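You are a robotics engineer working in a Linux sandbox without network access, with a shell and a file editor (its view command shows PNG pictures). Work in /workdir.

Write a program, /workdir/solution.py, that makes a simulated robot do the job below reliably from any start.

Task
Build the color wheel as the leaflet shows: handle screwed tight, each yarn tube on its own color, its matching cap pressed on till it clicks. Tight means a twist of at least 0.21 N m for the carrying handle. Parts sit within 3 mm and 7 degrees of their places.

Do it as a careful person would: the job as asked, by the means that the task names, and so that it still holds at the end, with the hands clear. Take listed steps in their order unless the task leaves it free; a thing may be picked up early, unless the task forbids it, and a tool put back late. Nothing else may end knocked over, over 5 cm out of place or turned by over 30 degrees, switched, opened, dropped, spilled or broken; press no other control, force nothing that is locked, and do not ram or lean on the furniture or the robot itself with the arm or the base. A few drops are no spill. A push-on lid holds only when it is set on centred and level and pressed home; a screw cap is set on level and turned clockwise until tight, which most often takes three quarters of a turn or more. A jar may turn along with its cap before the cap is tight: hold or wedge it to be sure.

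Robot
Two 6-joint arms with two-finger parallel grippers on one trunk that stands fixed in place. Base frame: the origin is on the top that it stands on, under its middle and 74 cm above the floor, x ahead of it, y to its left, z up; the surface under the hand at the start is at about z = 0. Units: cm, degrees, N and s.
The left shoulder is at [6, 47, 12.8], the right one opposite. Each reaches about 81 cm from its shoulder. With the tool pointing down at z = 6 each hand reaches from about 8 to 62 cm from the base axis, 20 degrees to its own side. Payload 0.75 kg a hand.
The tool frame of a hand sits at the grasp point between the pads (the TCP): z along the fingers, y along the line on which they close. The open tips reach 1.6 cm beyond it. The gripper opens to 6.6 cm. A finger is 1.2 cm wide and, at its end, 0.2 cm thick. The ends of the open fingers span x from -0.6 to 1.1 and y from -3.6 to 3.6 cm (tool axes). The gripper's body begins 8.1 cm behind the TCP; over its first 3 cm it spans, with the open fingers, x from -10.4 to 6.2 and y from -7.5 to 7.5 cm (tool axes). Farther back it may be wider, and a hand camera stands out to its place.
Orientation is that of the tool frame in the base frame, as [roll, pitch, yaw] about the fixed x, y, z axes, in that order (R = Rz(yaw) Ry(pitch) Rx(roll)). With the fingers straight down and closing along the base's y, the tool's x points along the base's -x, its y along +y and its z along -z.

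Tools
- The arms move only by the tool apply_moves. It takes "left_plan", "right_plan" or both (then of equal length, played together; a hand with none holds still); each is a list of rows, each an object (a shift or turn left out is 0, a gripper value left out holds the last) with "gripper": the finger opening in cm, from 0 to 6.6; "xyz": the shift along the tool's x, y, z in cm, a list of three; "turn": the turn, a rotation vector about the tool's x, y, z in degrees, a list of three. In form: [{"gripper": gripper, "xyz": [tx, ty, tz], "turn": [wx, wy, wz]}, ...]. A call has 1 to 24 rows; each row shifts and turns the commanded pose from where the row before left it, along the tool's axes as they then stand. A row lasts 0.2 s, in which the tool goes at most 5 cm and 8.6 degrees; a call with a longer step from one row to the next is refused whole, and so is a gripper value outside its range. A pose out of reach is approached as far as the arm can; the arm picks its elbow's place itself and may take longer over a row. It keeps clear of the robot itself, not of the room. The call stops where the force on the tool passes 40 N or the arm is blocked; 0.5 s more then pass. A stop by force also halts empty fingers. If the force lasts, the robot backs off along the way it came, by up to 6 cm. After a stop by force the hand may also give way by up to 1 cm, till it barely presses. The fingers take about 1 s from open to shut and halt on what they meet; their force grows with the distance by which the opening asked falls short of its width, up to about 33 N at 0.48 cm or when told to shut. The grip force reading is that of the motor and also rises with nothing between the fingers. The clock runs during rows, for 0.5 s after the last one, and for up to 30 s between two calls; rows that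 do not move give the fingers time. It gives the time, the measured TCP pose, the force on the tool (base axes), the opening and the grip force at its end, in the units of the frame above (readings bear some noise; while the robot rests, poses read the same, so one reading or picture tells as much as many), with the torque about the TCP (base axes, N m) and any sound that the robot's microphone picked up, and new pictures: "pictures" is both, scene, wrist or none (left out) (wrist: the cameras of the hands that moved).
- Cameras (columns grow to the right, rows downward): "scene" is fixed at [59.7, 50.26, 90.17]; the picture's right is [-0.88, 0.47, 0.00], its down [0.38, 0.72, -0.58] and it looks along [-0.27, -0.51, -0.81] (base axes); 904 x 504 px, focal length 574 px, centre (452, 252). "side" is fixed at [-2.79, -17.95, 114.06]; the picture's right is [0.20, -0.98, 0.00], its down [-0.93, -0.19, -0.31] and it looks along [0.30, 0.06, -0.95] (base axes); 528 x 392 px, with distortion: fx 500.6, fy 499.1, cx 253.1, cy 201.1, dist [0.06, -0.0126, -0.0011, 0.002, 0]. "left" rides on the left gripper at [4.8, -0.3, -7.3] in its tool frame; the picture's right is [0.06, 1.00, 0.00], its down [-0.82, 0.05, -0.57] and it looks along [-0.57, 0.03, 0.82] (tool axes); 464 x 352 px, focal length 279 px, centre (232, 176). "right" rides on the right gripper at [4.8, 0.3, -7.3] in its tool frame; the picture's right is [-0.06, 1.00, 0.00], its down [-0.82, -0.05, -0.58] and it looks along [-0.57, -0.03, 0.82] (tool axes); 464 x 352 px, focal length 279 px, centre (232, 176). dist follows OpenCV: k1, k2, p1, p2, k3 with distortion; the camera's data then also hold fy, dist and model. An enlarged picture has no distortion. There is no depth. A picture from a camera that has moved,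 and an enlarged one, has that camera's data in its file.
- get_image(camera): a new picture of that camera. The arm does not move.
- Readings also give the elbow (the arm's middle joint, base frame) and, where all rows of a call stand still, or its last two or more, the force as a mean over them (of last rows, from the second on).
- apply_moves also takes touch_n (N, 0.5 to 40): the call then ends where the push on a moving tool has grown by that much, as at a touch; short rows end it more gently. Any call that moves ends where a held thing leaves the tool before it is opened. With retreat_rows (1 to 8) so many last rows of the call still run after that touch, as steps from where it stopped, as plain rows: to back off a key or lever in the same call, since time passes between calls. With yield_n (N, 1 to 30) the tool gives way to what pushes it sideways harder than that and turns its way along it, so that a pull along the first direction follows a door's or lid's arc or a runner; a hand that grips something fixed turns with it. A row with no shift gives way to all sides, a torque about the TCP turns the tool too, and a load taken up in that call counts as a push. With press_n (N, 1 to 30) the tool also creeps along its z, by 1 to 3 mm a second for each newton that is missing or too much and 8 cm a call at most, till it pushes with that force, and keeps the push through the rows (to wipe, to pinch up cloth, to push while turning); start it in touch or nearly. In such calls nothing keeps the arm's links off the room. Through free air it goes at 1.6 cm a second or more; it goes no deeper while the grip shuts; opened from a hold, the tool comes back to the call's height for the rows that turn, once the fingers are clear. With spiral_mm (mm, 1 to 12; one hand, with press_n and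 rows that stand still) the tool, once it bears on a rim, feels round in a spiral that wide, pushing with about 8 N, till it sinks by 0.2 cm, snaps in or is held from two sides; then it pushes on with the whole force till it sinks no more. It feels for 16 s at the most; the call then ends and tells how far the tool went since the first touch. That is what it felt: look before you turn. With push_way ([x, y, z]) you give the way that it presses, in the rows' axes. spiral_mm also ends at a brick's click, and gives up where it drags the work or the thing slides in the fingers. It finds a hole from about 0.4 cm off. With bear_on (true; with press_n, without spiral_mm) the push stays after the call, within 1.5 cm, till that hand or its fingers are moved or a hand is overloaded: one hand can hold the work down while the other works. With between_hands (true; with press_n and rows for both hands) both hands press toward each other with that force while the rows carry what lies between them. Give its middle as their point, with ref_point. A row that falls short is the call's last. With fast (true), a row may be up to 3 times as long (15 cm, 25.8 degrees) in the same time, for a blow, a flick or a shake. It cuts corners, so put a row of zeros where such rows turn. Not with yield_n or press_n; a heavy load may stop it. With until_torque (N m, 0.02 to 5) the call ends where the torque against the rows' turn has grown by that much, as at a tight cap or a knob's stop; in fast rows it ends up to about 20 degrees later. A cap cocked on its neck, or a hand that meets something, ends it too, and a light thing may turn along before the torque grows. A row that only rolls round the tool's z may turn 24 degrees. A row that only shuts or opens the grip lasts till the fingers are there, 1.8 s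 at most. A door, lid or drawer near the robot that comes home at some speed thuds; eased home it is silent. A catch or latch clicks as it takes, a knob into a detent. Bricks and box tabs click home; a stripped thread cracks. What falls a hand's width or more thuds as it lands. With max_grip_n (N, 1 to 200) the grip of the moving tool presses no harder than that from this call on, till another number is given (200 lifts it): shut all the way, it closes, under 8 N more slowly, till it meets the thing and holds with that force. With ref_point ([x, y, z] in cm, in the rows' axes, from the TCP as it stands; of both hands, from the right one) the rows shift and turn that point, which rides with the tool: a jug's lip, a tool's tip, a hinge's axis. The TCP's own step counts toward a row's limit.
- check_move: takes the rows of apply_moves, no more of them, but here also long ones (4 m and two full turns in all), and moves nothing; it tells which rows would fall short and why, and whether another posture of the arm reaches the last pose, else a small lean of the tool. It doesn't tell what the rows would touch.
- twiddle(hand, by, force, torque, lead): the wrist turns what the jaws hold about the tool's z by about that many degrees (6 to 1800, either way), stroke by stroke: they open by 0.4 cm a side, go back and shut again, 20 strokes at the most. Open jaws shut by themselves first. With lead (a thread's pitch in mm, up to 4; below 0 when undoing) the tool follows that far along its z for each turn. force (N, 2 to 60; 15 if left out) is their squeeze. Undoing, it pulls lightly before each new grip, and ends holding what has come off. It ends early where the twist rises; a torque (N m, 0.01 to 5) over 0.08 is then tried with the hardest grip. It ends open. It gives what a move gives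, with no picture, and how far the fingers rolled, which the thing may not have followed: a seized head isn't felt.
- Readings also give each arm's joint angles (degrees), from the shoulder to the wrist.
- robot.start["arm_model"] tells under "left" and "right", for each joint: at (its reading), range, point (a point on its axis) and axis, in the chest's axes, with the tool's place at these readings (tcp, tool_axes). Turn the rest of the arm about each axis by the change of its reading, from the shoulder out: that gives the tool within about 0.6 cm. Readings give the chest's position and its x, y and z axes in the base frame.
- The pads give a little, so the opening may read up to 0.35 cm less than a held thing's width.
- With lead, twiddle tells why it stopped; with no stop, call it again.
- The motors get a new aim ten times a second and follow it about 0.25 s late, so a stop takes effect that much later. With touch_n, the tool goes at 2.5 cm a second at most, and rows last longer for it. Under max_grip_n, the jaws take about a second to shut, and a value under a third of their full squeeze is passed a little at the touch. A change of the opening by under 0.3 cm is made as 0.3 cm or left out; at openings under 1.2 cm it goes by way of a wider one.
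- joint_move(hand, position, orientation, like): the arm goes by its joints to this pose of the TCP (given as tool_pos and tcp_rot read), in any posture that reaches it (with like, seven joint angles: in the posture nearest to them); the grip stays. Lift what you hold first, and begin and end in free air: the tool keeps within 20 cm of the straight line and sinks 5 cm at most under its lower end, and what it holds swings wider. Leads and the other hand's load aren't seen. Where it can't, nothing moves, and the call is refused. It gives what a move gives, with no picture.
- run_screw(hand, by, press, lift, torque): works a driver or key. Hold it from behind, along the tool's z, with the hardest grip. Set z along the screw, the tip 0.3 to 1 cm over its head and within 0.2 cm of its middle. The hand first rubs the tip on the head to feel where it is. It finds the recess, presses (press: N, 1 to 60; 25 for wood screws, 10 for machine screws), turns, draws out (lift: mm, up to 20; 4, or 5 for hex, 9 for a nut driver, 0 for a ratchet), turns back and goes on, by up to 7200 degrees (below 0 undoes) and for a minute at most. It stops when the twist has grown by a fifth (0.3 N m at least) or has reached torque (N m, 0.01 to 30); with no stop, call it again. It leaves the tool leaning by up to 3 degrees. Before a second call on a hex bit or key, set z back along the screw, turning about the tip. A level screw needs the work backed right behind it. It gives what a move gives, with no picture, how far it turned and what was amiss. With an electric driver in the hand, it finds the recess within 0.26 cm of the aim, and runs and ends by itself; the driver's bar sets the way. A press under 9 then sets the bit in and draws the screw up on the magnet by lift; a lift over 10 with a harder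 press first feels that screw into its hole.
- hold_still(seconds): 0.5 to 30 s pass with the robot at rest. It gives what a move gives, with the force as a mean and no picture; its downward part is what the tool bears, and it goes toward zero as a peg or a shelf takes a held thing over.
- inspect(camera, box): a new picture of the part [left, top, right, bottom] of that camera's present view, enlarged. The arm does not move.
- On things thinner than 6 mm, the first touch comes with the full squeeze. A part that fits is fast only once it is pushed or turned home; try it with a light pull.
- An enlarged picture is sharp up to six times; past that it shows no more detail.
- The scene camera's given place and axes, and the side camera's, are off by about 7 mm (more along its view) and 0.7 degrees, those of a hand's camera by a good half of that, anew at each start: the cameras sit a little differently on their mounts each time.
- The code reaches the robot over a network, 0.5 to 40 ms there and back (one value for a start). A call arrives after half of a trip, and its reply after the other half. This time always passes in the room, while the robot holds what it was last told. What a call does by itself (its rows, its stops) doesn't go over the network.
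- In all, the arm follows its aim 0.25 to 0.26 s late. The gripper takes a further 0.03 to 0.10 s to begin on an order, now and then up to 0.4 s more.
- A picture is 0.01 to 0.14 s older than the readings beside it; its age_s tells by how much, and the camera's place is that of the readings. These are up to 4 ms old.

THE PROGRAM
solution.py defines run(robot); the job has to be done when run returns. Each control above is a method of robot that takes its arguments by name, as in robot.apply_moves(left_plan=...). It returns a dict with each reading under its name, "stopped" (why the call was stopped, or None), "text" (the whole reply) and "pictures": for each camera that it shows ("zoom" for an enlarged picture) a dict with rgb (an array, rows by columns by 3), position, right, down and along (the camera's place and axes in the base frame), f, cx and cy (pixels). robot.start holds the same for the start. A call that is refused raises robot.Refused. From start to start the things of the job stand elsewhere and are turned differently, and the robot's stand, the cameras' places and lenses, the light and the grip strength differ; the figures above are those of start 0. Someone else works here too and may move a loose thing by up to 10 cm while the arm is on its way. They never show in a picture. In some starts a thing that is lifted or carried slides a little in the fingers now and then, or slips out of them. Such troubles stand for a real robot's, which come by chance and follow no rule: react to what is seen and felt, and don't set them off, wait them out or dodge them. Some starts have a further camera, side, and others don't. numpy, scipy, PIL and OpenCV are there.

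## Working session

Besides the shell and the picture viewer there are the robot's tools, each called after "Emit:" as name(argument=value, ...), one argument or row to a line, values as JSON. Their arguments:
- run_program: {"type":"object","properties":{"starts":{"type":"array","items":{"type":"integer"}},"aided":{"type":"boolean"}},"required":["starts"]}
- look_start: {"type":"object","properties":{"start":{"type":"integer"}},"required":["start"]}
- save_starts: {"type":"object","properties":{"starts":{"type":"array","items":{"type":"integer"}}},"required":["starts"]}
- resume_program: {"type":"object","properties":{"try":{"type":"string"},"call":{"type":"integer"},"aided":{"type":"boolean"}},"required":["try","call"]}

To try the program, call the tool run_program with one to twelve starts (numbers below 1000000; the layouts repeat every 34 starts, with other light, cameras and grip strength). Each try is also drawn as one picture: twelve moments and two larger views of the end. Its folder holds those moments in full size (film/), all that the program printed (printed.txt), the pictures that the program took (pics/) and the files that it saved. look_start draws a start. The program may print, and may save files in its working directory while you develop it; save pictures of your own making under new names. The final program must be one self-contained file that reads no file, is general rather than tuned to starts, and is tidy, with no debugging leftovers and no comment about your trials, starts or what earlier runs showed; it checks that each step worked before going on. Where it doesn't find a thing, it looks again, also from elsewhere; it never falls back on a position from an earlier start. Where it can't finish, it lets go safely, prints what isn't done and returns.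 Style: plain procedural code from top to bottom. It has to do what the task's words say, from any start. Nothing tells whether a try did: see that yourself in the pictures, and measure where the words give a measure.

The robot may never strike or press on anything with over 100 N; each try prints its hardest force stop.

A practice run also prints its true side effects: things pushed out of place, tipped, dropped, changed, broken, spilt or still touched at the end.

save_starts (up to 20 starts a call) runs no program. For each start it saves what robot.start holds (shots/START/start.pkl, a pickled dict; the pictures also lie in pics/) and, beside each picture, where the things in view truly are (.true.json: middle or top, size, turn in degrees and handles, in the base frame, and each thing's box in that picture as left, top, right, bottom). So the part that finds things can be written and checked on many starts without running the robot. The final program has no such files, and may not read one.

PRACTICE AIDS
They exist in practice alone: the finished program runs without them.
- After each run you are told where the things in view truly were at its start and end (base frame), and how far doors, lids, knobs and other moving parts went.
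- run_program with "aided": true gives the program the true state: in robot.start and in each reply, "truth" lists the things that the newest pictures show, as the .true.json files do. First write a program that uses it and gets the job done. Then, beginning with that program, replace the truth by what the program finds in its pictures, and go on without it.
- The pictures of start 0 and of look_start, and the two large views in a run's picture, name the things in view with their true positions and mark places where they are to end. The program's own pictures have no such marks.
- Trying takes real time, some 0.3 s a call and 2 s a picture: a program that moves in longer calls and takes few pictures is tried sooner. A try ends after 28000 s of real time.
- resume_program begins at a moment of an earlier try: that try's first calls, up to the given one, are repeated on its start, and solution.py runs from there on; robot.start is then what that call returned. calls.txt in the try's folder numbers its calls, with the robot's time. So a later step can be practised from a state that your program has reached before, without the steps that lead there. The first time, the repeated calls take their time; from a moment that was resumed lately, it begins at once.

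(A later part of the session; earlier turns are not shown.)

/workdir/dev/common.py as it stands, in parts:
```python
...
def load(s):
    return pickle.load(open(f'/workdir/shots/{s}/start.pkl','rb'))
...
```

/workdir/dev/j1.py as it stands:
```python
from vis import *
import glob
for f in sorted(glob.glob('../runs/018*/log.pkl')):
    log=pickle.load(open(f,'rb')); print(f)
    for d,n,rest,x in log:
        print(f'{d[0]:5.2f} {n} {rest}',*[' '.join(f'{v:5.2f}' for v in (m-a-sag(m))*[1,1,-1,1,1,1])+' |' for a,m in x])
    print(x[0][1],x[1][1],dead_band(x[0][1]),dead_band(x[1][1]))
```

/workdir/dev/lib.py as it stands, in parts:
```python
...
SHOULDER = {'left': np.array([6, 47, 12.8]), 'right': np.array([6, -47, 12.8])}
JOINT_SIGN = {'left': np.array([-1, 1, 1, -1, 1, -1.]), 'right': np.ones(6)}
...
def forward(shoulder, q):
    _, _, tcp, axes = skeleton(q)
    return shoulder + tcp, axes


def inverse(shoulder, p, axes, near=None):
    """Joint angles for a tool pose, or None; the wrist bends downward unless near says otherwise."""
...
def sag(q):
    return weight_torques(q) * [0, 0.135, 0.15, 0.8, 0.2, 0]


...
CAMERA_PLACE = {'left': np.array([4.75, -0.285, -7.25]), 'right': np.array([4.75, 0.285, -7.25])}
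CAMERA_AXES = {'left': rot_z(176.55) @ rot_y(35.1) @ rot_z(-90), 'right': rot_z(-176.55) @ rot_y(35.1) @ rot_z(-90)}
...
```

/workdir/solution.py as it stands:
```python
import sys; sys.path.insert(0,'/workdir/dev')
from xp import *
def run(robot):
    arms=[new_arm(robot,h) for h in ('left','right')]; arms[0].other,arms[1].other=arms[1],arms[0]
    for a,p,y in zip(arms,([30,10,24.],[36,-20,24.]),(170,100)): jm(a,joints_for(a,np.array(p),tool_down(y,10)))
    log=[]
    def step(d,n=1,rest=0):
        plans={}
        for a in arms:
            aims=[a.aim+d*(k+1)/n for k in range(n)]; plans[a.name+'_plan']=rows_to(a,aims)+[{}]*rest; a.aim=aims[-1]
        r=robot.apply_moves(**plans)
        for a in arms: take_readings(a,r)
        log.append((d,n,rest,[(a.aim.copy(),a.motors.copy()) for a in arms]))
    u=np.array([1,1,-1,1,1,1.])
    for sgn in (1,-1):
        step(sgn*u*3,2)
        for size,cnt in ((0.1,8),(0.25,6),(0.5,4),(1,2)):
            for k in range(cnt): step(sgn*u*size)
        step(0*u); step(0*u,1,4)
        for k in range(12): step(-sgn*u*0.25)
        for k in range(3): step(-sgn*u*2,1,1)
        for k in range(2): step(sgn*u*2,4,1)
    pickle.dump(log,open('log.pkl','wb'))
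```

```bash
cd /workdir; cat src/50_parts.py; cat dev/xp.py dev/vis.py dev/common.py dev/build.py
```

```text
# ---------------------------------------------------------------- the parts and their poses
#
# A part's z axis points up when it is in place; the plate's x axis points at one of its holes.
# Shapes are coaxial cylinders: radius, lower end, upper end.

BODY = {'tube': [(1.25, -4.75, 4.75)], 'cap': [(1.55, -0.8, 0.8)], 'spacer': [(1.5, -2.1, 2.1)],
        'handle': [(1.3, -3.3, 1.6), (1.6, 1.6, 3.3)], 'plate': [(9.4, -1.0, -0.4), (1.6, -0.4, 1.0)]}
VISIBLE = {**BODY, 'tube': [(1.08, -4.35, 3.98)], 'cap': [(1.545, -0.8, 0.68)],
           'handle': [(1.3, -3.3, 1.35), (1.57, 1.95, 3.2)]}
HOLE_RADIUS, PLATE_APOTHEM, PLATE_FACE = 1.305, 8.33, -0.4
FINGER_OUTLINE = np.array([[x, y, z] for z, xs, ys in ((1.75, (-0.35, 0.9), (0.0, 0.35)), (-3, (-2.1, 2.2), (0.35, 2.7)),
                                                       (-5, (-2.95, 2.95), (0.5, 3.2))) for x in xs for y in ys])


def new_part(kind, color, p=None, axes=None):
    name = kind if color is None else f'{color} {kind}'
    return Record(kind=kind, color=color, name=name, p=p, axes=axes, done=False)


def axes_along(up):
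    return turn_onto(UP, unit(up))


def circle(radius, z, angles):
    """Points, tangents and outward directions round a circle."""
    a = np.radians(angles)
    outward = np.stack([np.cos(a), np.sin(a), 0 * a], 1)
    return radius * outward + z * UP, np.cross(UP, outward), outward


def cylinder_edges(radius, low, high, eye):
    """Edges of a cylinder as seen from eye: points, tangents, outward ways and whether on the outline."""
    apart = math.hypot(eye[0], eye[1])
    half = math.degrees(math.acos(radius / apart)) if apart > radius else 0
    angles = np.arange(-177, 180, 6.)
    side_seen = np.abs(angles) < half
    pieces = []
    for z, sign in ((low, -1), (high, 1)):
        face_seen = (eye[2] - z) * sign > 0
        points, tangents, outward = circle(radius, z, heading(eye) + angles)
        keep = side_seen | face_seen
        pieces.append([x[keep] for x in (points, tangents, outward + sign * UP, side_seen ^ face_seen)])
    heights = np.arange(low + 0.15, high - 0.1, 0.25)[:, None]
    for side in (-half, half) if half > 20 else ():
        outward = direction(heading(eye) + side) + 0 * heights
        pieces.append([radius * outward + heights * UP, UP + 0 * heights, outward, heights[:, 0] < np.inf])
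    return pieces


def plate_edges(eye):
    pieces = []
    for k in range(6):
        middle = RING_CIRCLE * direction(60 * k)
        points, tangents, outward = circle(HOLE_RADIUS, PLATE_FACE, np.arange(0, 360, 15.))
        pieces.append([points + middle, tangents, -outward, outward @ (eye - middle) > 0])
        along = np.linspace(-3.8, 3.8, 12)[:, None]
        out, way = direction(60 * k) + 0 * along, direction(60 * k + 90) + 0 * along
        pieces.append([PLATE_APOTHEM * out + along * way + PLATE_FACE * UP, way, out, out @ eye < PLATE_APOTHEM + 3])
    points, tangents, outward = circle(*BODY['plate'][1][::2], np.arange(0, 360, 10.))
    return pieces + [[points, tangents, outward, points[:, 0] > np.inf]]


def cylinder_gaps(local, radius, low, high):
    """Signed distance of points (in a cylinder's own frame) from its surface."""
    side = np.hypot(local[..., 0], local[..., 1]) - radius
    end = np.abs(local[..., 2] - (low + high) / 2) - (high - low) / 2
    return np.hypot(np.maximum(side, 0), np.maximum(end, 0)) + np.minimum(np.maximum(side, end), 0)


def sight_blocked(eye, points, radius, low, high):
    """Whether the lines from eye to the points pass through a cylinder; all in its own frame."""
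    d = points - eye
    a = np.maximum((d[..., :2] ** 2).sum(-1), 1e-9)
    nearest = -(d[..., :2] @ eye[:2]) / a
    depth = np.sqrt(np.maximum(nearest ** 2 - (eye[:2] @ eye[:2] - radius ** 2) / a, 0))
    climb = np.where(np.abs(d[..., 2]) < 1e-9, 1e-9, d[..., 2])
    ends = (low - eye[2]) / climb, (high - eye[2]) / climb
    enter = np.maximum(np.maximum(nearest - depth, np.minimum(*ends)), 0)
    return enter < np.minimum(np.minimum(nearest + depth, np.maximum(*ends)), 1)


def hidden_by(part, eye, points, grow=0.0, shapes=BODY):
    eye, points = (eye - part.p) @ part.axes, (points - part.p) @ part.axes
    return np.any([sight_blocked(eye, points, r + grow, low - grow, high + grow)
                   for r, low, high in shapes[part.kind]], 0)


def open_area(view):
    """The pixels that the camera's own fingers leave free."""
    if view.free is None:
        view.free = np.ones(view.rgb.shape[:2], np.uint8)
        for side in (-1, 1) if view.hand else ():
            corners = (FINGER_OUTLINE + [0, view.width / 2 - 0.08, 0]) * [1, side, 1]
            pixels = project(view, view.tool[0] + corners @ view.tool[1].T)
            cv2.fillConvexPoly(view.free, cv2.convexHull(np.round(pixels).astype(np.int32)), 0)
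    return view.free


def likeness(view, part):
    """How much each pixel looks like the part's material, from 0 to 1."""
    key = part.color or part.kind
    if key not in view.likeness:
        hue, saturation, value = np.moveaxis(hsv_of(view), -1, 0)
        if part.color:
            near = np.exp(-(wrap(hue - HUES[COLORS.index(part.color)]) / HUE_WIDTHS[COLORS.index(part.color)]) ** 4)
            image = near * np.clip((saturation - 0.1) / 0.6, 0, 1) * np.clip(value / 0.15, 0, 1)
        elif part.kind == 'plate':
            image = np.exp(-(wrap(hue - 33) / 16) ** 4) * np.clip((saturation - 0.1) / 0.2, 0, 1)
        else:
            image = np.clip(np.log(0.75 / (value + 0.02)) / 1.4, 0, 1)
        view.likeness[key] = cv2.GaussianBlur(image.astype(np.float32), (0, 0), 0.7)
    return view.likeness[key]


def strongest_change(view, pixels, normals, reach):
    """The nearest strong change of color along each normal, whichever way it goes."""
    steps = np.arange(-reach - 1, reach + 1.01, 0.5)
    profile = sample(smoothed(view), pixels[:, None] + steps[None, :, None] * normals[:, None])
    change = np.linalg.norm(profile[:, 2:] - profile[:, :-2], axis=-1)
    best = (change * np.exp(-0.5 * (steps[1:-1] / reach) ** 2))[:, 1:-1].argmax(1) + 1
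    before, peak, after = (change[np.arange(len(pixels)), best + k] for k in (-1, 0, 1))
    shift = np.clip(0.5 * (before - after) / np.minimum(before - 2 * peak + after, -1e-6), -1, 1)
    return pixels + (steps[1:-1][best] + 0.5 * shift)[:, None] * normals, peak * (peak >= np.maximum(before, after))


def find_edges(view, part, reach, others):
    """Edges of a part within reach cm of its pose: its own points, their pixels, normals and how many were sought."""
    eye = (view.place - part.p) @ part.axes
    pieces = plate_edges(eye) if part.kind == 'plate' else [
        piece for shape in VISIBLE[part.kind] for piece in cylinder_edges(*shape, eye)]
    local, tangents, outward, outline = (np.concatenate(x) for x in zip(*pieces))
    points = part.p + local @ part.axes.T
    pixels, normals = image_normals(view, points, tangents @ part.axes.T, outward @ part.axes.T)
    keep = in_picture(view, pixels, 4) & (sample(open_area(view), pixels, True, 0) > 0)
    if part.kind == 'plate':
        keep &= ~sight_blocked(eye, local, 1.7, -0.3, 0.9) | (local[:, 2] > 0)
    else:
        keep &= ~hidden_by(part, view.place, points, -0.03, VISIBLE)
    for other in others:
        keep &= ~hidden_by(other, view.place, points, 0.1)
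    exact = reach < 0.12 and part.kind != 'tube'
    keep &= outline | exact
    if keep.sum() < 3:
        return np.zeros((0, 3)), np.zeros((0, 2)), np.zeros((0, 2)), 0
    local, pixels, normals = local[keep], pixels[keep], normals[keep]
    reach = max(2, round(reach * view.f / norm(eye)))
    if exact:
        found, rise = strongest_change(view, pixels, normals, reach)
        good = rise > 0.025
    else:
        found, rise = strongest_rise(-likeness(view, part), pixels, normals, reach)
        good = rise > 0.04
    good &= sample(open_area(view), found, True, 0) > 0
    return local[good], found[good], normals[good], len(local)


def fit_pose(part, views, others=(), reaches=(0.8, 0.4, 0.2, 0.1, 0.06), belief=None):
    """Move a part's pose onto its edges in the views; gives the share of them that agree with it.

    belief(p, axes) gives the weighted misses of what else is known about the pose."""
    share = 0.0
    for reach in reaches:
        edges = [find_edges(view, part, reach, others) for view in views]
        if sum(len(e[0]) for e in edges) < 15:
            return 0.0
        scales = [norm(view.place - part.p) / view.f for view in views]

        def pose(x):
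            return part.p + x[:3], turn_matrix(x[3:] * 10) @ part.axes

        def misses(x):
            p, axes = pose(x)
            return np.concatenate([((project(view, p + local @ axes.T) - found) * normals).sum(1) * scale
                                   for view, scale, (local, found, normals, _) in zip(views, scales, edges)])

        def residuals(x):
            scaled = misses(x) / (0.25 * reach)
            known = belief(*pose(x)) if belief else []
            return np.concatenate([0.5 * np.sign(scaled) * np.sqrt(np.log1p(scaled ** 2)), x / 1.5, known])

        x = least_squares(residuals, np.zeros(6), max_nfev=10).x
        share = (np.abs(misses(x)) < 0.05 + max(scales)).sum() / sum(e[3] for e in edges)
        part.p, part.axes = pose(x)
    return share
# helpers for experiments
from lib import *
import pickle, time
np.set_printoptions(precision=2,suppress=True,linewidth=200)
def truth_of(reply):
    t=reply['truth']; t=t if isinstance(t,list) else t['things']
    return {x['name']:x for x in t}
def rough_allowed(arm):
    def f(q):
        p,R=pose_at(arm,q)
        pts=[p,p-HAND*R[:,2],p+R@[-10.4,0,-9],p+R@[6.2,0,-9]]
        return min(x[2] for x in pts)>17 and max(x[0] for x in pts)<48 and min(np.hypot(*x[:2]) for x in pts)>17
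    return f
def jm(arm,q):
    aim=aims_for(arm,[q-arm.error[:6]])[0]
    p,R=forward(SHOULDER[arm.name],aim)
    r=arm.robot.joint_move(hand=arm.name,position=p.tolist(),orientation=Rotation.from_matrix(R).as_euler('xyz',degrees=True).tolist(),like=np.insert(aim*JOINT_SIGN[arm.name],2,0).tolist())
    arm.aim=aim; take_readings(arm,r); take_readings(arm.other,r); return r
def go(arm,q,**k):
    n=max(2,int(np.abs(q-arm.q).max()/3))
    return follow(arm,[arm.q+(q-arm.q)*t for t in np.arange(1,n+1)/n],**{'step':6,'turn':14,**k})
def startup(robot,names=('left','right'),count=8):
    arms=[new_arm(robot,h) for h in ('left','right')]; arms[0].other,arms[1].other=arms[1],arms[0]
    for a in arms: jm(a,PARKED)
    wheel,share=spot_wheel(as_view(robot.get_image(camera='scene')['pictures']['scene']),(28,0),25)
    S=[]
    for a in arms:
        if a.name not in names: continue
        for q in telling_postures(a,wheel,count,rough_allowed(a),0):
            r=go(a,q,rest=1); v=look(a); m=match_pattern(v,wheel)
            if m: S.append((v,m[0])); wh=m[1]
        go(a,PARKED)
    wheel,ms=solve_calibration(arms,S,wh)
    print('calib',len(S),wheel,np.max(ms).round(2),r['time_s'])
    return arms,wheel,S

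def solve_fixed(arms,S,wheel):
    size=len(ERROR_SPREAD)
    def res(x):
        E={a.name:x[k*size:(k+1)*size]*ERROR_SPREAD for k,a in enumerate(arms)}
        for v,_ in S: apply_calibration(v,E[v.hand])
        return np.concatenate([edge_misses(v,wheel,e)/0.9 for v,e in S]+[x])
    x=least_squares(res,np.concatenate([a.error/ERROR_SPREAD for a in arms]),loss='soft_l1',max_nfev=12).x
    for k,a in enumerate(arms): a.error=x[k*size:(k+1)*size]*ERROR_SPREAD; update_pose(a)
def resume(robot,path):
    arms=[new_arm(robot,h) for h in ('left','right')]; arms[0].other,arms[1].other=arms[1],arms[0]
    D=pickle.load(open(path,'rb'))
    for a,e in zip(arms,D['err']): a.error=e; update_pose(a)
    return arms,D['wheel']
def TT(robot,cam='scene'):
    T=truth_of(robot.get_image(camera=cam))
    return T
def show(T,*names):
    for n in names:
        for k,t in T.items():
            if n in k: print('  ',k,t['centre'],'yaw',t['yaw'],'tilt',t['tilt'])
def zoom(arm,k=2,c=(232,176)):
    w,h=232/k,176/k
    return arm.robot.inspect(camera=arm.name,box=[c[0]-w,c[1]-h,c[0]+w,c[1]+h])
def descend(arm,p,ax,hs=(3,1.5,0.6,0)):
    for h in hs:
        glide(arm,p+h*UP,ax,step=2,rest=1)
    return arm.p-p
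def radial(arm,p): return heading(p-shoulder_of(arm))
def closeup(arm,point,half):
    p,R=hand_camera(arm.name,arm.error,arm.q)
    loc=(point-p)@R; c=np.array([232,176])+279*loc[:2]/loc[2]
    k=float(np.clip(176/(279*half/loc[2]),1,6)); w=np.array([232,176])/k
    c=np.clip(c,w,np.array([464,352])-w)
    r=arm.robot.inspect(camera=arm.name,box=[float(x) for x in (*(c-w),*(c+w))])
    return hand_view(arm,r['pictures']['zoom'])
def viewpose(arm,point,az,tilt,dist,off=12):
    # camera at dist from point, in direction az/tilt
    best=None
    for roll in range(0,360,20):
        gaze=rot_z(az)@rot_y(180+tilt)@rot_z(roll)
        axes=gaze@rot_y(35-off); place=point-dist*gaze[:,2]
        q=joints_for(arm,place-axes@CAMERA_PLACE[arm.name],axes)
        if comfortable(q):
            p,R=pose_at(arm,q); pts=[p,p-HAND*R[:,2],p+R@[-11,0,-9],p+R@[6.2,0,-9],p+R@[0,7.5,-8],p+R@[0,-7.5,-8]]
            if min(x[2] for x in pts)<12.5 or max(x[0]-0.3*x[2] for x in pts)>47: continue
            c=np.abs(q-arm.q).max()
            if best is None or c<best[0]: best=(c,q)
    return None if best is None else best[1]
def part_of(n,t):
    w=n.split(); kind={'tube':'tube','cap':'cap','spacer':'spacer','handle':'handle','plate':'plate'}[w[-1]]
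    return new_part(kind,w[0] if w[0] in COLORS else None,np.array(t['centre'],float),np.eye(3))
HALF={'plate':11,'tube':5.5,'cap':2.8,'spacer':3.6,'handle':4.5}
def locate(arm,n,t,views=((180,30),(90,15))):
    c=np.array(t['centre']); p0=part_of(n,t); vs=[]
    for az,tilt in views:
        q=viewpose(arm,c,az,tilt,25)
        if q is not None: go(arm,q,rest=1); vs.append(closeup(arm,c,HALF[p0.kind]))
    best=None
    for h in (range(0,360,30) if t['tilt']>10 else [0]):
        p=part_of(n,t); p.axes=rot_z(h)@rot_y(t['tilt']) if t['tilt']>10 else rot_z(t['yaw']+30)
        s=fit_pose(p,vs)
        if best is None or s>best[0]: best=(s,p)
    print('located',n,round(best[0],2),best[1].p,best[1].axes[:,2]); return best[1]
def hold(arm,part): arm.held=Record(part=part,p=(part.p-arm.p)@arm.axes,axes=arm.axes.T@part.axes)
def inhand(arm):
    h=arm.held; part=h.part; part.p=arm.p+arm.axes@h.p; part.axes=arm.axes@h.axes
    v=closeup(arm,part.p,HALF[part.kind]*0.85); P,A=v.tool
    b=lambda p,axes:[(p-P)@A[:,1]/0.05,axes[:,2]@A[:,1]/0.02]
    s=fit_pose(part,[v],belief=b,reaches=(0.5,0.25,0.1,0.06)); h.p=(part.p-P)@A; h.axes=A.T@part.axes
    print('inhand',part.name,round(s,2),h.p,h.axes[:,2]*57.3,'yaw',round(heading(h.axes[:,0]),1)); return v
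def tool_for(arm,p,axes):
    A=axes@arm.held.axes.T; return p-A@arm.held.p,A
def upright(arm,yaw):
    A=tool_down(yaw); return turn_onto(A@arm.held.axes[:,2],UP)@A@arm.held.axes
def part_now(arm): return arm.p+arm.axes@arm.held.p
def brief(r):
    skip=('left_','right_','chest','time_s','truth')
    t=r['text']; head=t.split('time_s')[0][:500]
    return head+' | '+' '.join(l[:200] for l in t.split('\n')[1:] if not l.startswith(skip) and 'joints allow' not in l)[:300]
def anchored(v,pl,others):
    q=Record(**vars(pl))
    s=fit_pose(q,[v],others=others,reaches=(0.5,0.25,0.1,0.06),belief=lambda p,a:[*((p-pl.p)/0.3),a[0,2]/0.004,a[1,2]/0.004])
    M=pl.axes@q.axes.T; v.place=pl.p+M@(v.place-q.p); v.axes=M@v.axes; v.tool=(pl.p+M@(v.tool[0]-q.p),M@v.tool[1]); return s,q.p-pl.p
def gauge(sup,qs,part,pl,others,half=9,keep=None):
    vs=[]
    for q in sorted(qs,key=lambda q:np.abs(q-sup.q).max()):
        if np.abs(q-sup.q).max()>3: go(sup,q,rest=1)
        v=closeup(sup,(part.p+pl.p)/2,half); s,d=anchored(v,pl,others+[part]); vs.append(v)
    t=Record(**vars(part)); s2=fit_pose(t,vs,others=others,reaches=(0.6,0.3,0.15,0.08))
    if keep is not None: keep.append((vs,t,pl,others))
    return t,s,s2
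from lib import *; import lib, common as cm, pickle
np.set_printoptions(precision=2,suppress=True,linewidth=200)
def fresh(v):
    v.hsv=v.smooth=v.labels=v.free=None; v.likeness={}
    if not hasattr(v,'balance'): v.balance=np.ones(3)
    return v
def draw(v,part,reach=0.06,others=(),k=1.5,im=None):
    if im is None:
        im=cv2.resize(v.rgb,None,fx=k,fy=k,interpolation=cv2.INTER_CUBIC)
        cs,_=cv2.findContours(open_area(v),cv2.RETR_LIST,cv2.CHAIN_APPROX_SIMPLE); cv2.drawContours(im,[(c*k).astype(np.int32) for c in cs],-1,(0,120,255),1)
    loc,found,n,_=find_edges(v,part,reach,others)
    eye=(v.place-part.p)@part.axes
    pieces=plate_edges(eye) if part.kind=='plate' else [p for s in VISIBLE[part.kind] for p in cylinder_edges(*s,eye)]
    P=np.concatenate([p[0] for p in pieces])
    for u in project(v,part.p+P@part.axes.T)*k: cv2.circle(im,(int(u[0]),int(u[1])),1,(0,255,255),-1)
    for u in found*k: cv2.circle(im,(int(u[0]),int(u[1])),1,(255,0,255),-1)
    return im
def part_of(n,t):
    w=n.split(); kind={'tube':'tube','cap':'cap','spacer':'spacer','handle':'handle','plate':'plate'}[w[-1]]
    return new_part(kind,w[0] if w[0] in COLORS else None,np.array(t['centre'],float),np.eye(3))
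import pickle, json, glob, numpy as np, cv2
def load(s):
    return pickle.load(open(f'/workdir/shots/{s}/start.pkl','rb'))
def truth(s):
    t={}
    for f in glob.glob(f'/workdir/shots/{s}/pics/*.true.json'):
        for x in json.load(open(f))['things']: t[x['name']]=x
    return t
def save(name,rgb):
    cv2.imwrite('/workdir/view/'+name, cv2.cvtColor(np.ascontiguousarray(rgb),cv2.COLOR_RGB2BGR))
def sheet(ims,cols):
    h=max(i.shape[0] for i in ims); w=max(i.shape[1] for i in ims)
    rows=(len(ims)+cols-1)//cols
    o=np.zeros((rows*h,cols*w,3),np.uint8)
    for k,i in enumerate(ims):
        o[k//cols*h:k//cols*h+i.shape[0],k%cols*w:k%cols*w+i.shape[1]]=i
    return o
def loadpic(path):
    p=json.load(open(path+'.json')); p={k:(np.array(v,float) if isinstance(v,list) else v) for k,v in p.items()}
    p['rgb']=cv2.imread(path+'.png')[:,:,::-1].copy(); return p
def proj(p,X):
    d=np.asarray(X,float)-p['position']; z=d@p['along']
    return np.stack([p['cx']+p['f']*(d@p['right'])/z,p['cy']+p['f']*(d@p['down'])/z],-1)
def ray(p,uv):
    uv=np.asarray(uv,float); return p['along']+((uv[...,0:1]-p['cx'])*p['right']+(uv[...,1:2]-p['cy'])*p['down'])/p['f']
def onz(p,uv,z):
    d=ray(p,uv); return p['position']+d*((z-p['position'][2])/d[...,2:3])
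def ortho(p,c,z,half,res):
    n=int(2*half/res); g=(np.arange(n)+.5)*res-half
    X=np.stack([c[0]+g[None,:]+0*g[:,None],c[1]-g[:,None]+0*g[None,:],np.full((n,n),z)],-1)
    uv=proj(p,X).astype(np.float32)-0.5
    return cv2.remap(p['rgb'],uv[...,0],uv[...,1],cv2.INTER_CUBIC)
import glob
def source(upto='99'):
    return ''.join(open(f).read() for f in sorted(glob.glob('/workdir/src/*.py')) if f.split('/')[-1][:2]<=upto)
if __name__=='__main__':
    open('/workdir/dev/lib.py','w').write(source())
```

```bash
cd /workdir/dev; sed -i 's/\[1:\]:/:/' j1.py; sed -i 's/log\[:46\]/log/' j1.py; python j1.py
```

```text
../runs/018_start40/log.pkl
 3.00 2 0 -0.11 -0.76 -0.46 -0.27 -0.22 -0.28 | -0.21 -0.78 -0.83 -0.26 -0.39 -0.51 |
 0.10 1 0 -0.22 -0.80 -0.46 -0.30 -0.22 -0.29 | -0.32 -0.80 -0.81 -0.28 -0.36 -0.50 |
 0.10 1 0 -0.32 -0.61 -0.30  0.13  0.06 -0.19 | -0.18 -0.76 -0.82 -0.34 -0.49 -0.36 |
 0.10 1 0 -0.38 -0.51 -0.23  0.03 -0.08 -0.26 | -0.28 -0.48 -0.27 -0.05 -0.14 -0.50 |
 0.10 1 0 -0.29 -0.63 -0.35 -0.08 -0.21 -0.17 | -0.38 -0.55 -0.22 -0.08 -0.04 -0.59 |
 0.10 1 0 -0.19 -0.63 -0.27 -0.20 -0.14 -0.05 | -0.39 -0.63 -0.28 -0.17 -0.11 -0.60 |
 0.10 1 0 -0.30 -0.57 -0.23 -0.24 -0.06 -0.05 | -0.27 -0.70 -0.29 -0.22 -0.28 -0.48 |
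 0.10 1 0 -0.21 -0.66 -0.30 -0.28 -0.11  0.04 | -0.30 -0.76 -0.39 -0.30 -0.41 -0.51 |
 0.10 1 0 -0.30 -0.47 -0.06 -0.18  0.20 -0.02 | -0.32 -0.45 -0.29 -0.43  0.15 -0.17 |
 0.25 1 0 -0.19 -0.58 -0.20  0.07 -0.01 -0.23 | -0.41 -0.67 -0.56 -0.24 -0.30 -0.08 |
 0.25 1 0 -0.24 -0.77 -0.38 -0.13 -0.23 -0.18 | -0.52 -0.65 -0.60 -0.09 -0.29 -0.29 |
 0.25 1 0 -0.33 -0.84 -0.50  0.10 -0.39 -0.09 | -0.21 -0.81 -0.80 -0.33 -0.33  0.04 |
 0.25 1 0 -0.29 -0.90 -0.76 -0.16 -0.57 -0.28 | -0.41 -0.68 -0.54 -0.16 -0.28 -0.18 |
 0.25 1 0 -0.46 -0.70 -0.56  0.15 -0.27 -0.42 | -0.40 -0.56 -0.34  0.01 -0.13 -0.27 |
 0.25 1 0 -0.26 -0.80 -0.65 -0.12 -0.36 -0.10 | -0.24 -0.71 -0.41 -0.26 -0.22 -0.22 |
 0.50 1 0 -0.20 -0.92 -0.87 -0.20 -0.59 -0.35 | -0.36 -0.71 -0.71 -0.23 -0.33 -0.26 |
 0.50 1 0 -0.25 -0.89 -0.83 -0.06 -0.53 -0.46 | -0.26 -0.78 -0.71 -0.27 -0.36 -0.15 |
 0.50 1 0 -0.22 -0.88 -0.62 -0.20 -0.24 -0.12 | -0.36 -0.55 -0.44 -0.17 -0.09 -0.26 |
 0.50 1 0 -0.33 -0.87 -0.78  0.03 -0.43 -0.34 | -0.29 -0.84 -0.67 -0.22 -0.42 -0.28 |
 1.00 1 0 -0.12 -0.82 -0.65 -0.19 -0.22 -0.26 | -0.17 -0.80 -0.67 -0.36 -0.16 -0.34 |
 1.00 1 0 -0.02 -0.92 -0.75 -0.16 -0.51 -0.16 | -0.38 -0.72 -0.45 -0.14  0.06 -0.54 |
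 0.00 1 0 -0.04 -0.85 -0.66 -0.09 -0.42 -0.16 | -0.40 -0.60 -0.24 -0.04  0.23 -0.43 |
 0.00 1 4 -0.02 -0.82 -0.60 -0.09 -0.39 -0.13 | -0.36 -0.62 -0.23 -0.11  0.18 -0.41 |
-0.25 1 0  0.23 -0.58 -0.35  0.17  0.03  0.05 | -0.10 -0.39  0.00  0.07  0.22 -0.20 |
-0.25 1 0  0.47 -0.29 -0.01  0.14  0.35  0.32 |  0.14  0.00  0.48  0.12  0.47  0.09 |
-0.25 1 0  0.52 -0.08  0.08  0.13 -0.15  0.53 |  0.14  0.16  0.54  0.08  0.28 -0.02 |
-0.25 1 0  0.40  0.11  0.07  0.20 -0.24  0.22 |  0.13  0.39  0.72  0.14  0.18 -0.01 |
-0.25 1 0  0.42  0.40  0.29  0.44 -0.00  0.24 |  0.14  0.68  0.71  0.25  0.20 -0.02 |
-0.25 1 0  0.35  0.62  0.50  0.46  0.07  0.34 |  0.31  0.65  0.39 -0.14 -0.08  0.19 |
-0.25 1 0  0.26  0.89  0.78  0.48  0.36  0.26 |  0.20  0.88  0.67  0.05  0.29  0.47 |
-0.25 1 0  0.50  0.77  0.50  0.06  0.02  0.31 |  0.23  0.93  0.87  0.04  0.47  0.52 |
-0.25 1 0  0.40  0.77  0.54  0.16  0.26  0.22 |  0.24  0.90  0.63  0.04  0.30  0.56 |
-0.25 1 0  0.33  0.57  0.28  0.39  0.02  0.47 |  0.29  0.54  0.11  0.03 -0.33  0.09 |
-0.25 1 0  0.47  0.40  0.07  0.13 -0.15  0.27 |  0.13  0.62  0.18  0.18 -0.11 -0.09 |
-0.25 1 0  0.18  0.53  0.13  0.37 -0.02  0.16 |  0.07  0.68  0.42  0.16  0.03  0.15 |
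-2.00 1 1  0.34  0.67  0.17  0.17 -0.38  0.54 |  0.09  0.66  0.55 -0.06  0.28  0.28 |
-2.00 1 1  0.29  0.75  0.25  0.19 -0.01  0.49 |  0.11  0.50  0.24 -0.06  0.11  0.23 |
-2.00 1 1  0.17  0.70  0.40  0.18  0.07  0.34 | -0.20  0.38  0.17 -0.07 -0.01  0.10 |
 2.00 4 1 -0.23 -0.92 -0.86 -0.03 -0.50 -0.35 | -0.38 -0.54 -0.43 -0.15 -0.06 -0.33 |
 2.00 4 1 -0.25 -0.74 -0.66  0.01 -0.39 -0.25 | -0.34 -1.02 -1.03 -0.34 -0.50 -0.17 |
-3.00 2 0  0.07  0.62  0.14  0.37 -0.07  0.08 |  0.10  0.79  0.76  0.00  0.22  0.19 |
-0.10 1 0  0.16  0.62  0.07  0.14 -0.25  0.07 |  0.22  0.70  0.59 -0.04  0.05  0.09 |
-0.10 1 0  0.23  0.56  0.12  0.26 -0.17  0.06 |  0.28  0.71  0.57  0.14  0.06  0.17 |
-0.10 1 0  0.21  0.68  0.26  0.35  0.10  0.15 |  0.22  0.79  0.67  0.21  0.16  0.11 |
-0.10 1 0  0.28  0.75  0.40  0.18  0.27  0.14 |  0.29  0.60  0.62 -0.02  0.13  0.09 |
-0.10 1 0  0.35  0.79  0.46  0.22  0.31  0.21 |  0.25  0.64  0.63  0.01  0.11  0.14 |
-0.10 1 0  0.30  0.56  0.24  0.18 -0.18  0.06 |  0.22  0.68  0.72  0.10  0.24  0.10 |
-0.10 1 0  0.24  0.50  0.08  0.29 -0.16 -0.01 |  0.15  0.71  0.71  0.18  0.29  0.04 |
-0.10 1 0  0.16  0.61  0.23  0.41  0.00 -0.09 |  0.23  0.46  0.19  0.04 -0.20  0.10 |
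-0.25 1 0  0.32  0.68  0.44  0.33  0.17  0.10 |  0.12  0.71  0.46  0.17  0.08  0.07 |
-0.25 1 0  0.36  0.74  0.46  0.24  0.12  0.44 |  0.14  0.82  0.65  0.08  0.12  0.12 |
-0.25 1 0  0.33  0.85  0.50  0.27  0.20  0.22 |  0.07  0.86  0.90  0.07  0.22  0.06 |
-0.25 1 0  0.33  0.95  0.74  0.35  0.55  0.14 | -0.01  1.03  1.03  0.28  0.39 -0.02 |
-0.25 1 0  0.13  0.67  0.40  0.55  0.04  0.24 | -0.13  0.85  0.71  0.30 -0.01 -0.05 |
-0.25 1 0  0.39  0.50  0.32  0.08 -0.02  0.35 | -0.02  0.62  0.52  0.25 -0.14 -0.01 |
-0.50 1 0  0.19  0.65  0.46  0.34  0.31  0.16 |  0.27  0.74  0.57 -0.13 -0.10  0.34 |
-0.50 1 0  0.38  0.81  0.66  0.23  0.53  0.18 |  0.07  0.75  0.69  0.17  0.02  0.19 |
-0.50 1 0  0.62  0.82  0.79  0.03  0.57  0.66 |  0.19  0.75  0.75 -0.05  0.04  0.38 |
-0.50 1 0  0.36  0.34 -0.01  0.15 -0.30  0.43 |  0.03  0.58  0.67  0.36  0.06  0.21 |
-1.00 1 0  0.35  0.55  0.42  0.37  0.37  0.29 | -0.01  0.93  0.91  0.22  0.20  0.30 |
-1.00 1 0  0.38  0.50  0.23  0.03 -0.11  0.51 |  0.22  0.81  0.81  0.09  0.38  0.16 |
 0.00 1 0  0.36  0.49  0.19  0.03 -0.13  0.50 |  0.20  0.78  0.75  0.09  0.35  0.14 |
 0.00 1 4  0.34  0.45  0.17  0.04 -0.12  0.48 |  0.19  0.74  0.69  0.09  0.33  0.14 |
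 0.25 1 0  0.03  0.26  0.04 -0.17 -0.08  0.15 | -0.07  0.47  0.45 -0.16  0.09 -0.13 |
 0.25 1 0 -0.23 -0.04 -0.30  0.04 -0.07 -0.14 | -0.32  0.21  0.18 -0.27 -0.14 -0.44 |
 0.25 1 0 -0.44 -0.27 -0.23  0.10  0.10 -0.23 | -0.30 -0.02 -0.03 -0.46 -0.24 -0.43 |
 0.25 1 0 -0.40 -0.50 -0.45 -0.12 -0.21 -0.19 | -0.51 -0.35 -0.17 -0.01  0.12 -0.56 |
 0.25 1 0 -0.29 -0.75 -0.61 -0.08 -0.06  0.00 | -0.39 -0.51 -0.24 -0.30 -0.08 -0.58 |
 0.25 1 0 -0.48 -0.68 -0.55  0.14 -0.03 -0.31 | -0.39 -0.45 -0.16 -0.42  0.12 -0.67 |
 0.25 1 0 -0.29 -0.77 -0.71 -0.14 -0.20 -0.54 | -0.40 -0.39 -0.12 -0.18  0.30 -0.69 |
 0.25 1 0 -0.19 -0.67 -0.54 -0.17 -0.17 -0.25 | -0.25 -0.61 -0.32 -0.32  0.10 -0.53 |
 0.25 1 0 -0.21 -0.67 -0.50 -0.21 -0.23 -0.18 | -0.30 -0.44 -0.06 -0.05  0.40 -0.32 |
 0.25 1 0 -0.20 -0.53 -0.24 -0.42 -0.10 -0.08 | -0.28 -0.59 -0.28 -0.29  0.13 -0.39 |
 0.25 1 0 -0.36 -0.47 -0.16 -0.07  0.16 -0.06 | -0.26 -0.71 -0.49 -0.41  0.01 -0.33 |
 0.25 1 0 -0.39 -0.67 -0.40  0.08 -0.09 -0.20 | -0.42 -0.56 -0.32 -0.16  0.16 -0.50 |
 2.00 1 1 -0.30 -0.79 -0.63 -0.09 -0.13 -0.34 | -0.34 -0.76 -0.77 -0.34 -0.26 -0.56 |
 2.00 1 1 -0.25 -1.11 -1.14  0.03 -0.52 -0.38 | -0.08 -0.62 -0.53 -0.26 -0.13 -0.21 |
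 2.00 1 1 -0.05 -0.93 -0.72 -0.24 -0.22 -0.13 |  0.06 -0.90 -0.95 -0.43 -0.36 -0.15 |
-2.00 4 1  0.22  0.51  0.05  0.34 -0.23  0.32 |  0.29  0.70  0.79 -0.02  0.29  0.31 |
-2.00 4 1  0.38  0.63  0.37  0.20  0.11  0.17 |  0.18  0.86  0.64  0.04  0.02  0.25 |
[-60.3   13.01  72.25   8.03  88.75 -50.4 ] [ 46.33  14.26  70.52  -8.33 101.57 125.34] [0.17 0.63 0.45 0.13 0.15 0.33] [0.17 0.61 0.45 0.13 0.15 0.33]
```

```bash
cd /workdir; head -c 1500 runs/018_start40/calls.txt; ls runs/018_start40; python - <<'E'
import re
s=open('solution.py').read()
s=s.replace("log.append((d,n,rest,[(a.aim.copy(),a.motors.copy()) for a in arms]))","log.append((d,n,rest,[(a.aim.copy(),a.motors.copy()) for a in arms],{k:v for k,v in r.items() if k!='pictures'},{k:{x:y for x,y in v.items() if x!='rgb'} for k,v in r['pictures'].items()}))")
s=s.replace("r=robot.apply_moves(**plans)","r=robot.apply_moves(**plans,**({'pictures':'wrist'} if len(log)<24 else {}))")
s=s.replace("for sgn in (1,-1):","for sgn in (1,):")
open('solution.py','w').write(s)
E
```

```text
1 1.2 s joint_move
2 3.5 s joint_move
3 4.5 s apply_moves
4 5.2 s apply_moves
5 5.9 s apply_moves
6 6.6 s apply_moves
7 7.3 s apply_moves
8 8.1 s apply_moves
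9 8.8 s apply_moves
10 9.6 s apply_moves
11 10.3 s apply_moves
12 11.2 s apply_moves
13 11.9 s apply_moves
14 12.6 s apply_moves
15 13.4 s apply_moves
16 14.2 s apply_moves
17 14.9 s apply_moves
18 15.7 s apply_moves
19 16.4 s apply_moves
20 17.1 s apply_moves
21 17.8 s apply_moves
22 18.5 s apply_moves
23 19.2 s apply_moves
24 20.0 s apply_moves
25 21.5 s apply_moves
26 22.2 s apply_moves
27 22.9 s apply_moves
28 23.6 s apply_moves
29 24.3 s apply_moves
30 25.1 s apply_moves
31 25.9 s apply_moves
32 26.6 s apply_moves
33 27.3 s apply_moves
34 28.0 s apply_moves
35 28.7 s apply_moves
36 29.4 s apply_moves
37 30.2 s apply_moves
38 31.2 s apply_moves
39 32.1 s apply_moves
40 33.0 s apply_moves
41 34.5 s apply_moves
42 36.0 s apply_moves
43 36.9 s apply_moves
44 37.6 s apply_moves
45 38.4 s apply_moves
46 39.1 s apply_moves
47 39.8 s apply_moves
48 40.5 s apply_moves
49 41.2 s apply_moves
50 41.9 s apply_moves
51 42.8 s apply_moves
52 43.5 s apply_moves
53 44.2 s apply_moves
54 44.9 s apply_moves
55 45.6 s apply_moves
56 46.3 s apply_moves
57 47.0 s apply_moves
58 47.8 s apply_moves
59 48.5 s apply_moves
60 49.2 s apply_moves
61 49.9 s apply_moves
62 50.6 s apply_moves
63 51.3 s apply_moves
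64 52.0 s apply_moves
65 53.6 s apply_moves
66 54.3 s apply_moves
67 55.0 s apply_moves
68 55.7 s apply_moves
69 56.4 s apply_moves
70 calls.txt
film
film.png
log.pkl
pics
printed.txt
solution.py
```

Emit:
run_program(
  starts=[40],
)

```text
start 40: the program ran to its end; ended at 36 s after 42 calls; force stops 0; side effects: none; picture: runs/019_start40/film.png
truly, at the start (base frame, cm): color wheel base middle [24.8, -6.1, 4.3], turned -6.0 degrees; long spacer middle [21.8, -25.6, 2.9], turned -21.0 degrees; tube guide plate middle [27.1, -42.5, 2.4], turned -66.0 degrees; red yarn tube middle [27.6, 35.8, 5.6], turned 62.0 degrees; orange yarn tube middle [27.0, 11.9, 5.6], turned -115.0 degrees; yellow yarn tube middle [46.3, 30.2, 5.6], turned 83.0 degrees; green yarn tube middle [51.9, 19.7, 1.2], turned -88.0 degrees; blue yarn tube middle [21.5, 14.4, 5.6], turned -60.0 degrees; purple yarn tube middle [44.6, 11.9, 5.6], turned 153.0 degrees; carrying handle middle [31.2, -25.5, 2.3], turned -128.0 degrees; red tube cap middle [36.4, 37.7, 1.6], turned -23.0 degrees; orange tube cap middle [32.2, 30.3, 1.6], turned 86.0 degrees; yellow tube cap middle [44.0, 38.2, 1.6], turned -88.0 degrees; green tube cap middle [20.3, 38.7, 1.3], turned -142.0 degrees; blue tube cap middle [37.0, 10.3, 1.3], turned -110.0 degrees; purple tube cap middle [23.6, 30.2, 1.6], turned -101.0 degrees
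truly, at the end (base frame, cm): color wheel base middle [24.8, -6.1, 4.3], turned -6.0 degrees; long spacer middle [21.8, -25.6, 2.9], turned -21.0 degrees; tube guide plate middle [27.1, -42.5, 2.4], turned -66.0 degrees; red yarn tube middle [27.6, 35.8, 5.6], turned 62.0 degrees; orange yarn tube middle [27.0, 11.9, 5.6], turned -115.0 degrees; yellow yarn tube middle [46.3, 30.2, 5.6], turned 83.0 degrees; green yarn tube middle [51.9, 19.7, 1.2], turned -88.0 degrees; blue yarn tube middle [21.5, 14.4, 5.6], turned -60.0 degrees; purple yarn tube middle [44.6, 11.9, 5.6], turned 153.0 degrees; carrying handle middle [31.2, -25.5, 2.3], turned -128.0 degrees; red tube cap middle [36.4, 37.7, 1.6], turned -23.0 degrees; orange tube cap middle [32.2, 30.3, 1.6], turned 86.0 degrees; yellow tube cap middle [44.0, 38.2, 1.6], turned -88.0 degrees; green tube cap middle [20.3, 38.7, 1.3], turned -142.0 degrees; blue tube cap middle [37.0, 10.3, 1.3], turned -110.0 degrees; purple tube cap middle [23.6, 30.2, 1.6], turned -101.0 degrees
```

```bash
cd /workdir/dev; cat > j2.py <<'E'
from vis import *
log=pickle.load(open('../runs/019_start40/log.pkl','rb'))
print(log[0][5]['left'])
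for d,n,rest,x,r,pics in log[:24]:
    out=[]
    for (aim,m),h in list(zip(x,('left','right')))[:1]:
        J=np.delete(np.array(r[h+'_joint angles']),2)*JOINT_SIGN[h]
        p=pics[h]; A=np.stack([p['right'],p['down'],p['along']],1)
        ax=Rotation.from_matrix(A@CAMERA_AXES[h].T).as_matrix()
        mc=inverse(SHOULDER[h],np.array(p['position'])-ax@CAMERA_PLACE[h],ax,m)
        for q in (J,m,mc): out.append(' '.join(f'{v:5.2f}' for v in (q-aim-sag(m))*[1,1,-1,1,1,1])+' |')
        out.append(str(np.array(r[h+'_tool_pos'])-forward(SHOULDER[h],aim)[0]))
    print(f'{d[0]:5.2f}',*out)
print(r['left_tool_pos'],r['left_tcp_rot'],r['left_joint angles'])
E
python j2.py
```

```text
{'position': array([26.8 , 11.46, 29.72]), 'right': array([0.09, 0.99, 0.06]), 'down': array([ 0.69, -0.11,  0.71]), 'along': array([ 0.72, -0.03, -0.7 ]), 'f': 279.4, 'cx': 232.0, 'cy': 176.0, 'age_s': 0.023}
 3.00 -0.12 -0.90 -0.58 -0.31 -0.24 -0.33 | -0.13 -0.81 -0.52 -0.26 -0.20 -0.40 | -0.10 -0.76 -0.47 -0.33 -0.25 -0.37 | [-0.34  0.06 -0.78]
 0.10 -0.22 -0.61 -0.18 -0.10 -0.04 -0.13 | -0.24 -0.60 -0.21 -0.03 -0.03 -0.20 | -0.20 -0.52 -0.11 -0.11 -0.02 -0.23 | [-0.31 -0.02 -0.77]
 0.10 -0.32 -0.71 -0.28 -0.20 -0.14 -0.13 | -0.33 -0.70 -0.31 -0.14 -0.16 -0.19 | -0.27 -0.61 -0.19 -0.21 -0.12 -0.20 | [-0.39 -0.07 -0.75]
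 0.10 -0.22 -0.61 -0.38 -0.30 -0.14 -0.03 | -0.29 -0.66 -0.39 -0.19 -0.21 -0.07 | -0.27 -0.51 -0.21 -0.30 -0.14 -0.08 | [-0.38 -0.07 -0.83]
 0.10 -0.22 -0.71 -0.28 -0.30 -0.14  0.07 | -0.20 -0.65 -0.29 -0.31 -0.11  0.05 | -0.19 -0.59 -0.19 -0.41 -0.12  0.01 | [-0.36 -0.04 -0.79]
 0.10 -0.32 -0.41 -0.09  0.10  0.26 -0.03 | -0.29 -0.47 -0.12  0.15  0.21 -0.04 | -0.26 -0.30  0.09  0.07  0.29 -0.05 | [-0.31  0.02 -0.82]
 0.10 -0.32 -0.52 -0.09  0.00  0.26 -0.13 | -0.36 -0.51 -0.04  0.05  0.25 -0.18 | -0.34 -0.38  0.12 -0.01  0.27 -0.16 | [-0.37 -0.03 -0.76]
 0.10 -0.32 -0.62 -0.19 -0.10  0.16 -0.23 | -0.30 -0.56 -0.09 -0.05  0.16 -0.32 | -0.26 -0.47  0.04 -0.12  0.16 -0.24 | [-0.36 -0.03 -0.75]
 0.10 -0.32 -0.72 -0.19 -0.20  0.06 -0.33 | -0.32 -0.66 -0.18 -0.15  0.05 -0.35 | -0.29 -0.57 -0.03 -0.22  0.07 -0.34 | [-0.41 -0.06 -0.73]
 0.25 -0.37 -0.77 -0.44  0.06 -0.09 -0.18 | -0.37 -0.77 -0.39  0.14 -0.05 -0.32 | -0.36 -0.66 -0.25  0.02 -0.03 -0.27 | [-0.38  0.01 -0.73]
 0.25 -0.22 -0.82 -0.49 -0.19 -0.24 -0.03 | -0.20 -0.88 -0.52 -0.14 -0.29 -0.06 | -0.20 -0.72 -0.33 -0.23 -0.28 -0.09 | [-0.34  0.01 -0.73]
 0.25 -0.27 -0.68 -0.34  0.06 -0.09 -0.18 | -0.28 -0.66 -0.33  0.10 -0.09 -0.22 | -0.26 -0.53 -0.13  0.00 -0.05 -0.21 | [-0.31 -0.   -0.79]
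 0.25 -0.22 -0.73 -0.39 -0.19 -0.24 -0.13 | -0.28 -0.76 -0.44 -0.16 -0.26 -0.21 | -0.25 -0.67 -0.29 -0.24 -0.20 -0.22 | [-0.38 -0.06 -0.79]
 0.25 -0.47 -0.58 -0.44  0.06 -0.08 -0.28 | -0.45 -0.57 -0.38  0.14 -0.11 -0.28 | -0.40 -0.51 -0.33  0.01 -0.14 -0.29 | [-0.39 -0.09 -0.89]
 0.25 -0.32 -0.74 -0.59 -0.19 -0.23 -0.23 | -0.27 -0.72 -0.57 -0.12 -0.33 -0.21 | -0.31 -0.61 -0.35 -0.18 -0.19 -0.24 | [-0.36 -0.05 -0.89]
 0.50 -0.12 -0.84 -0.69 -0.18 -0.33 -0.33 | -0.17 -0.82 -0.66 -0.13 -0.39 -0.39 | -0.18 -0.78 -0.60 -0.20 -0.37 -0.45 | [-0.31  0.01 -0.86]
 0.50 -0.12 -0.85 -0.69 -0.28 -0.23 -0.03 | -0.15 -0.84 -0.71 -0.28 -0.32 -0.12 | -0.13 -0.73 -0.57 -0.35 -0.25 -0.08 | [-0.37  0.02 -0.89]
 0.50 -0.22 -0.95 -0.79 -0.17 -0.33 -0.23 | -0.26 -0.95 -0.75 -0.13 -0.37 -0.19 | -0.25 -0.82 -0.54 -0.19 -0.28 -0.22 | [-0.4   0.   -0.81]
 0.50 -0.32 -0.96 -0.89 -0.07 -0.63 -0.43 | -0.28 -0.96 -0.92 -0.05 -0.68 -0.42 | -0.28 -0.79 -0.65 -0.09 -0.56 -0.45 | [-0.35 -0.04 -0.88]
 1.00 -0.12 -0.67 -0.39 -0.16 -0.03 -0.03 | -0.14 -0.60 -0.35 -0.17 -0.04 -0.13 | -0.15 -0.53 -0.25 -0.24 -0.03 -0.13 | [-0.3  -0.01 -0.89]
 1.00 -0.12 -0.98 -0.89 -0.15 -0.43 -0.13 | -0.07 -0.97 -0.86 -0.09 -0.48 -0.21 | -0.10 -0.85 -0.65 -0.19 -0.39 -0.18 | [-0.27  0.08 -0.86]
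 0.00 -0.12 -0.98 -0.79 -0.15 -0.43 -0.13 | -0.05 -1.00 -0.90 -0.09 -0.53 -0.10 | -0.09 -0.83 -0.60 -0.17 -0.35 -0.15 | [-0.26  0.09 -0.86]
 0.00 -0.02 -0.98 -0.79 -0.15 -0.43 -0.13 | -0.04 -0.93 -0.77 -0.09 -0.45 -0.17 | -0.08 -0.82 -0.57 -0.16 -0.35 -0.14 | [-0.24  0.08 -0.85]
-0.25  0.23 -0.53 -0.25  0.10  0.12  0.12 |  0.18 -0.57 -0.26  0.18  0.10  0.13 |  0.17 -0.47 -0.10  0.10  0.18  0.08 | [-0.05  0.25 -0.84]
[38.69, 15.25, 22.32] [165.7, 9.4, 170.7] [51.4, 21.0, 0.0, 63.8, -16.9, 97.8, 41.4]
```

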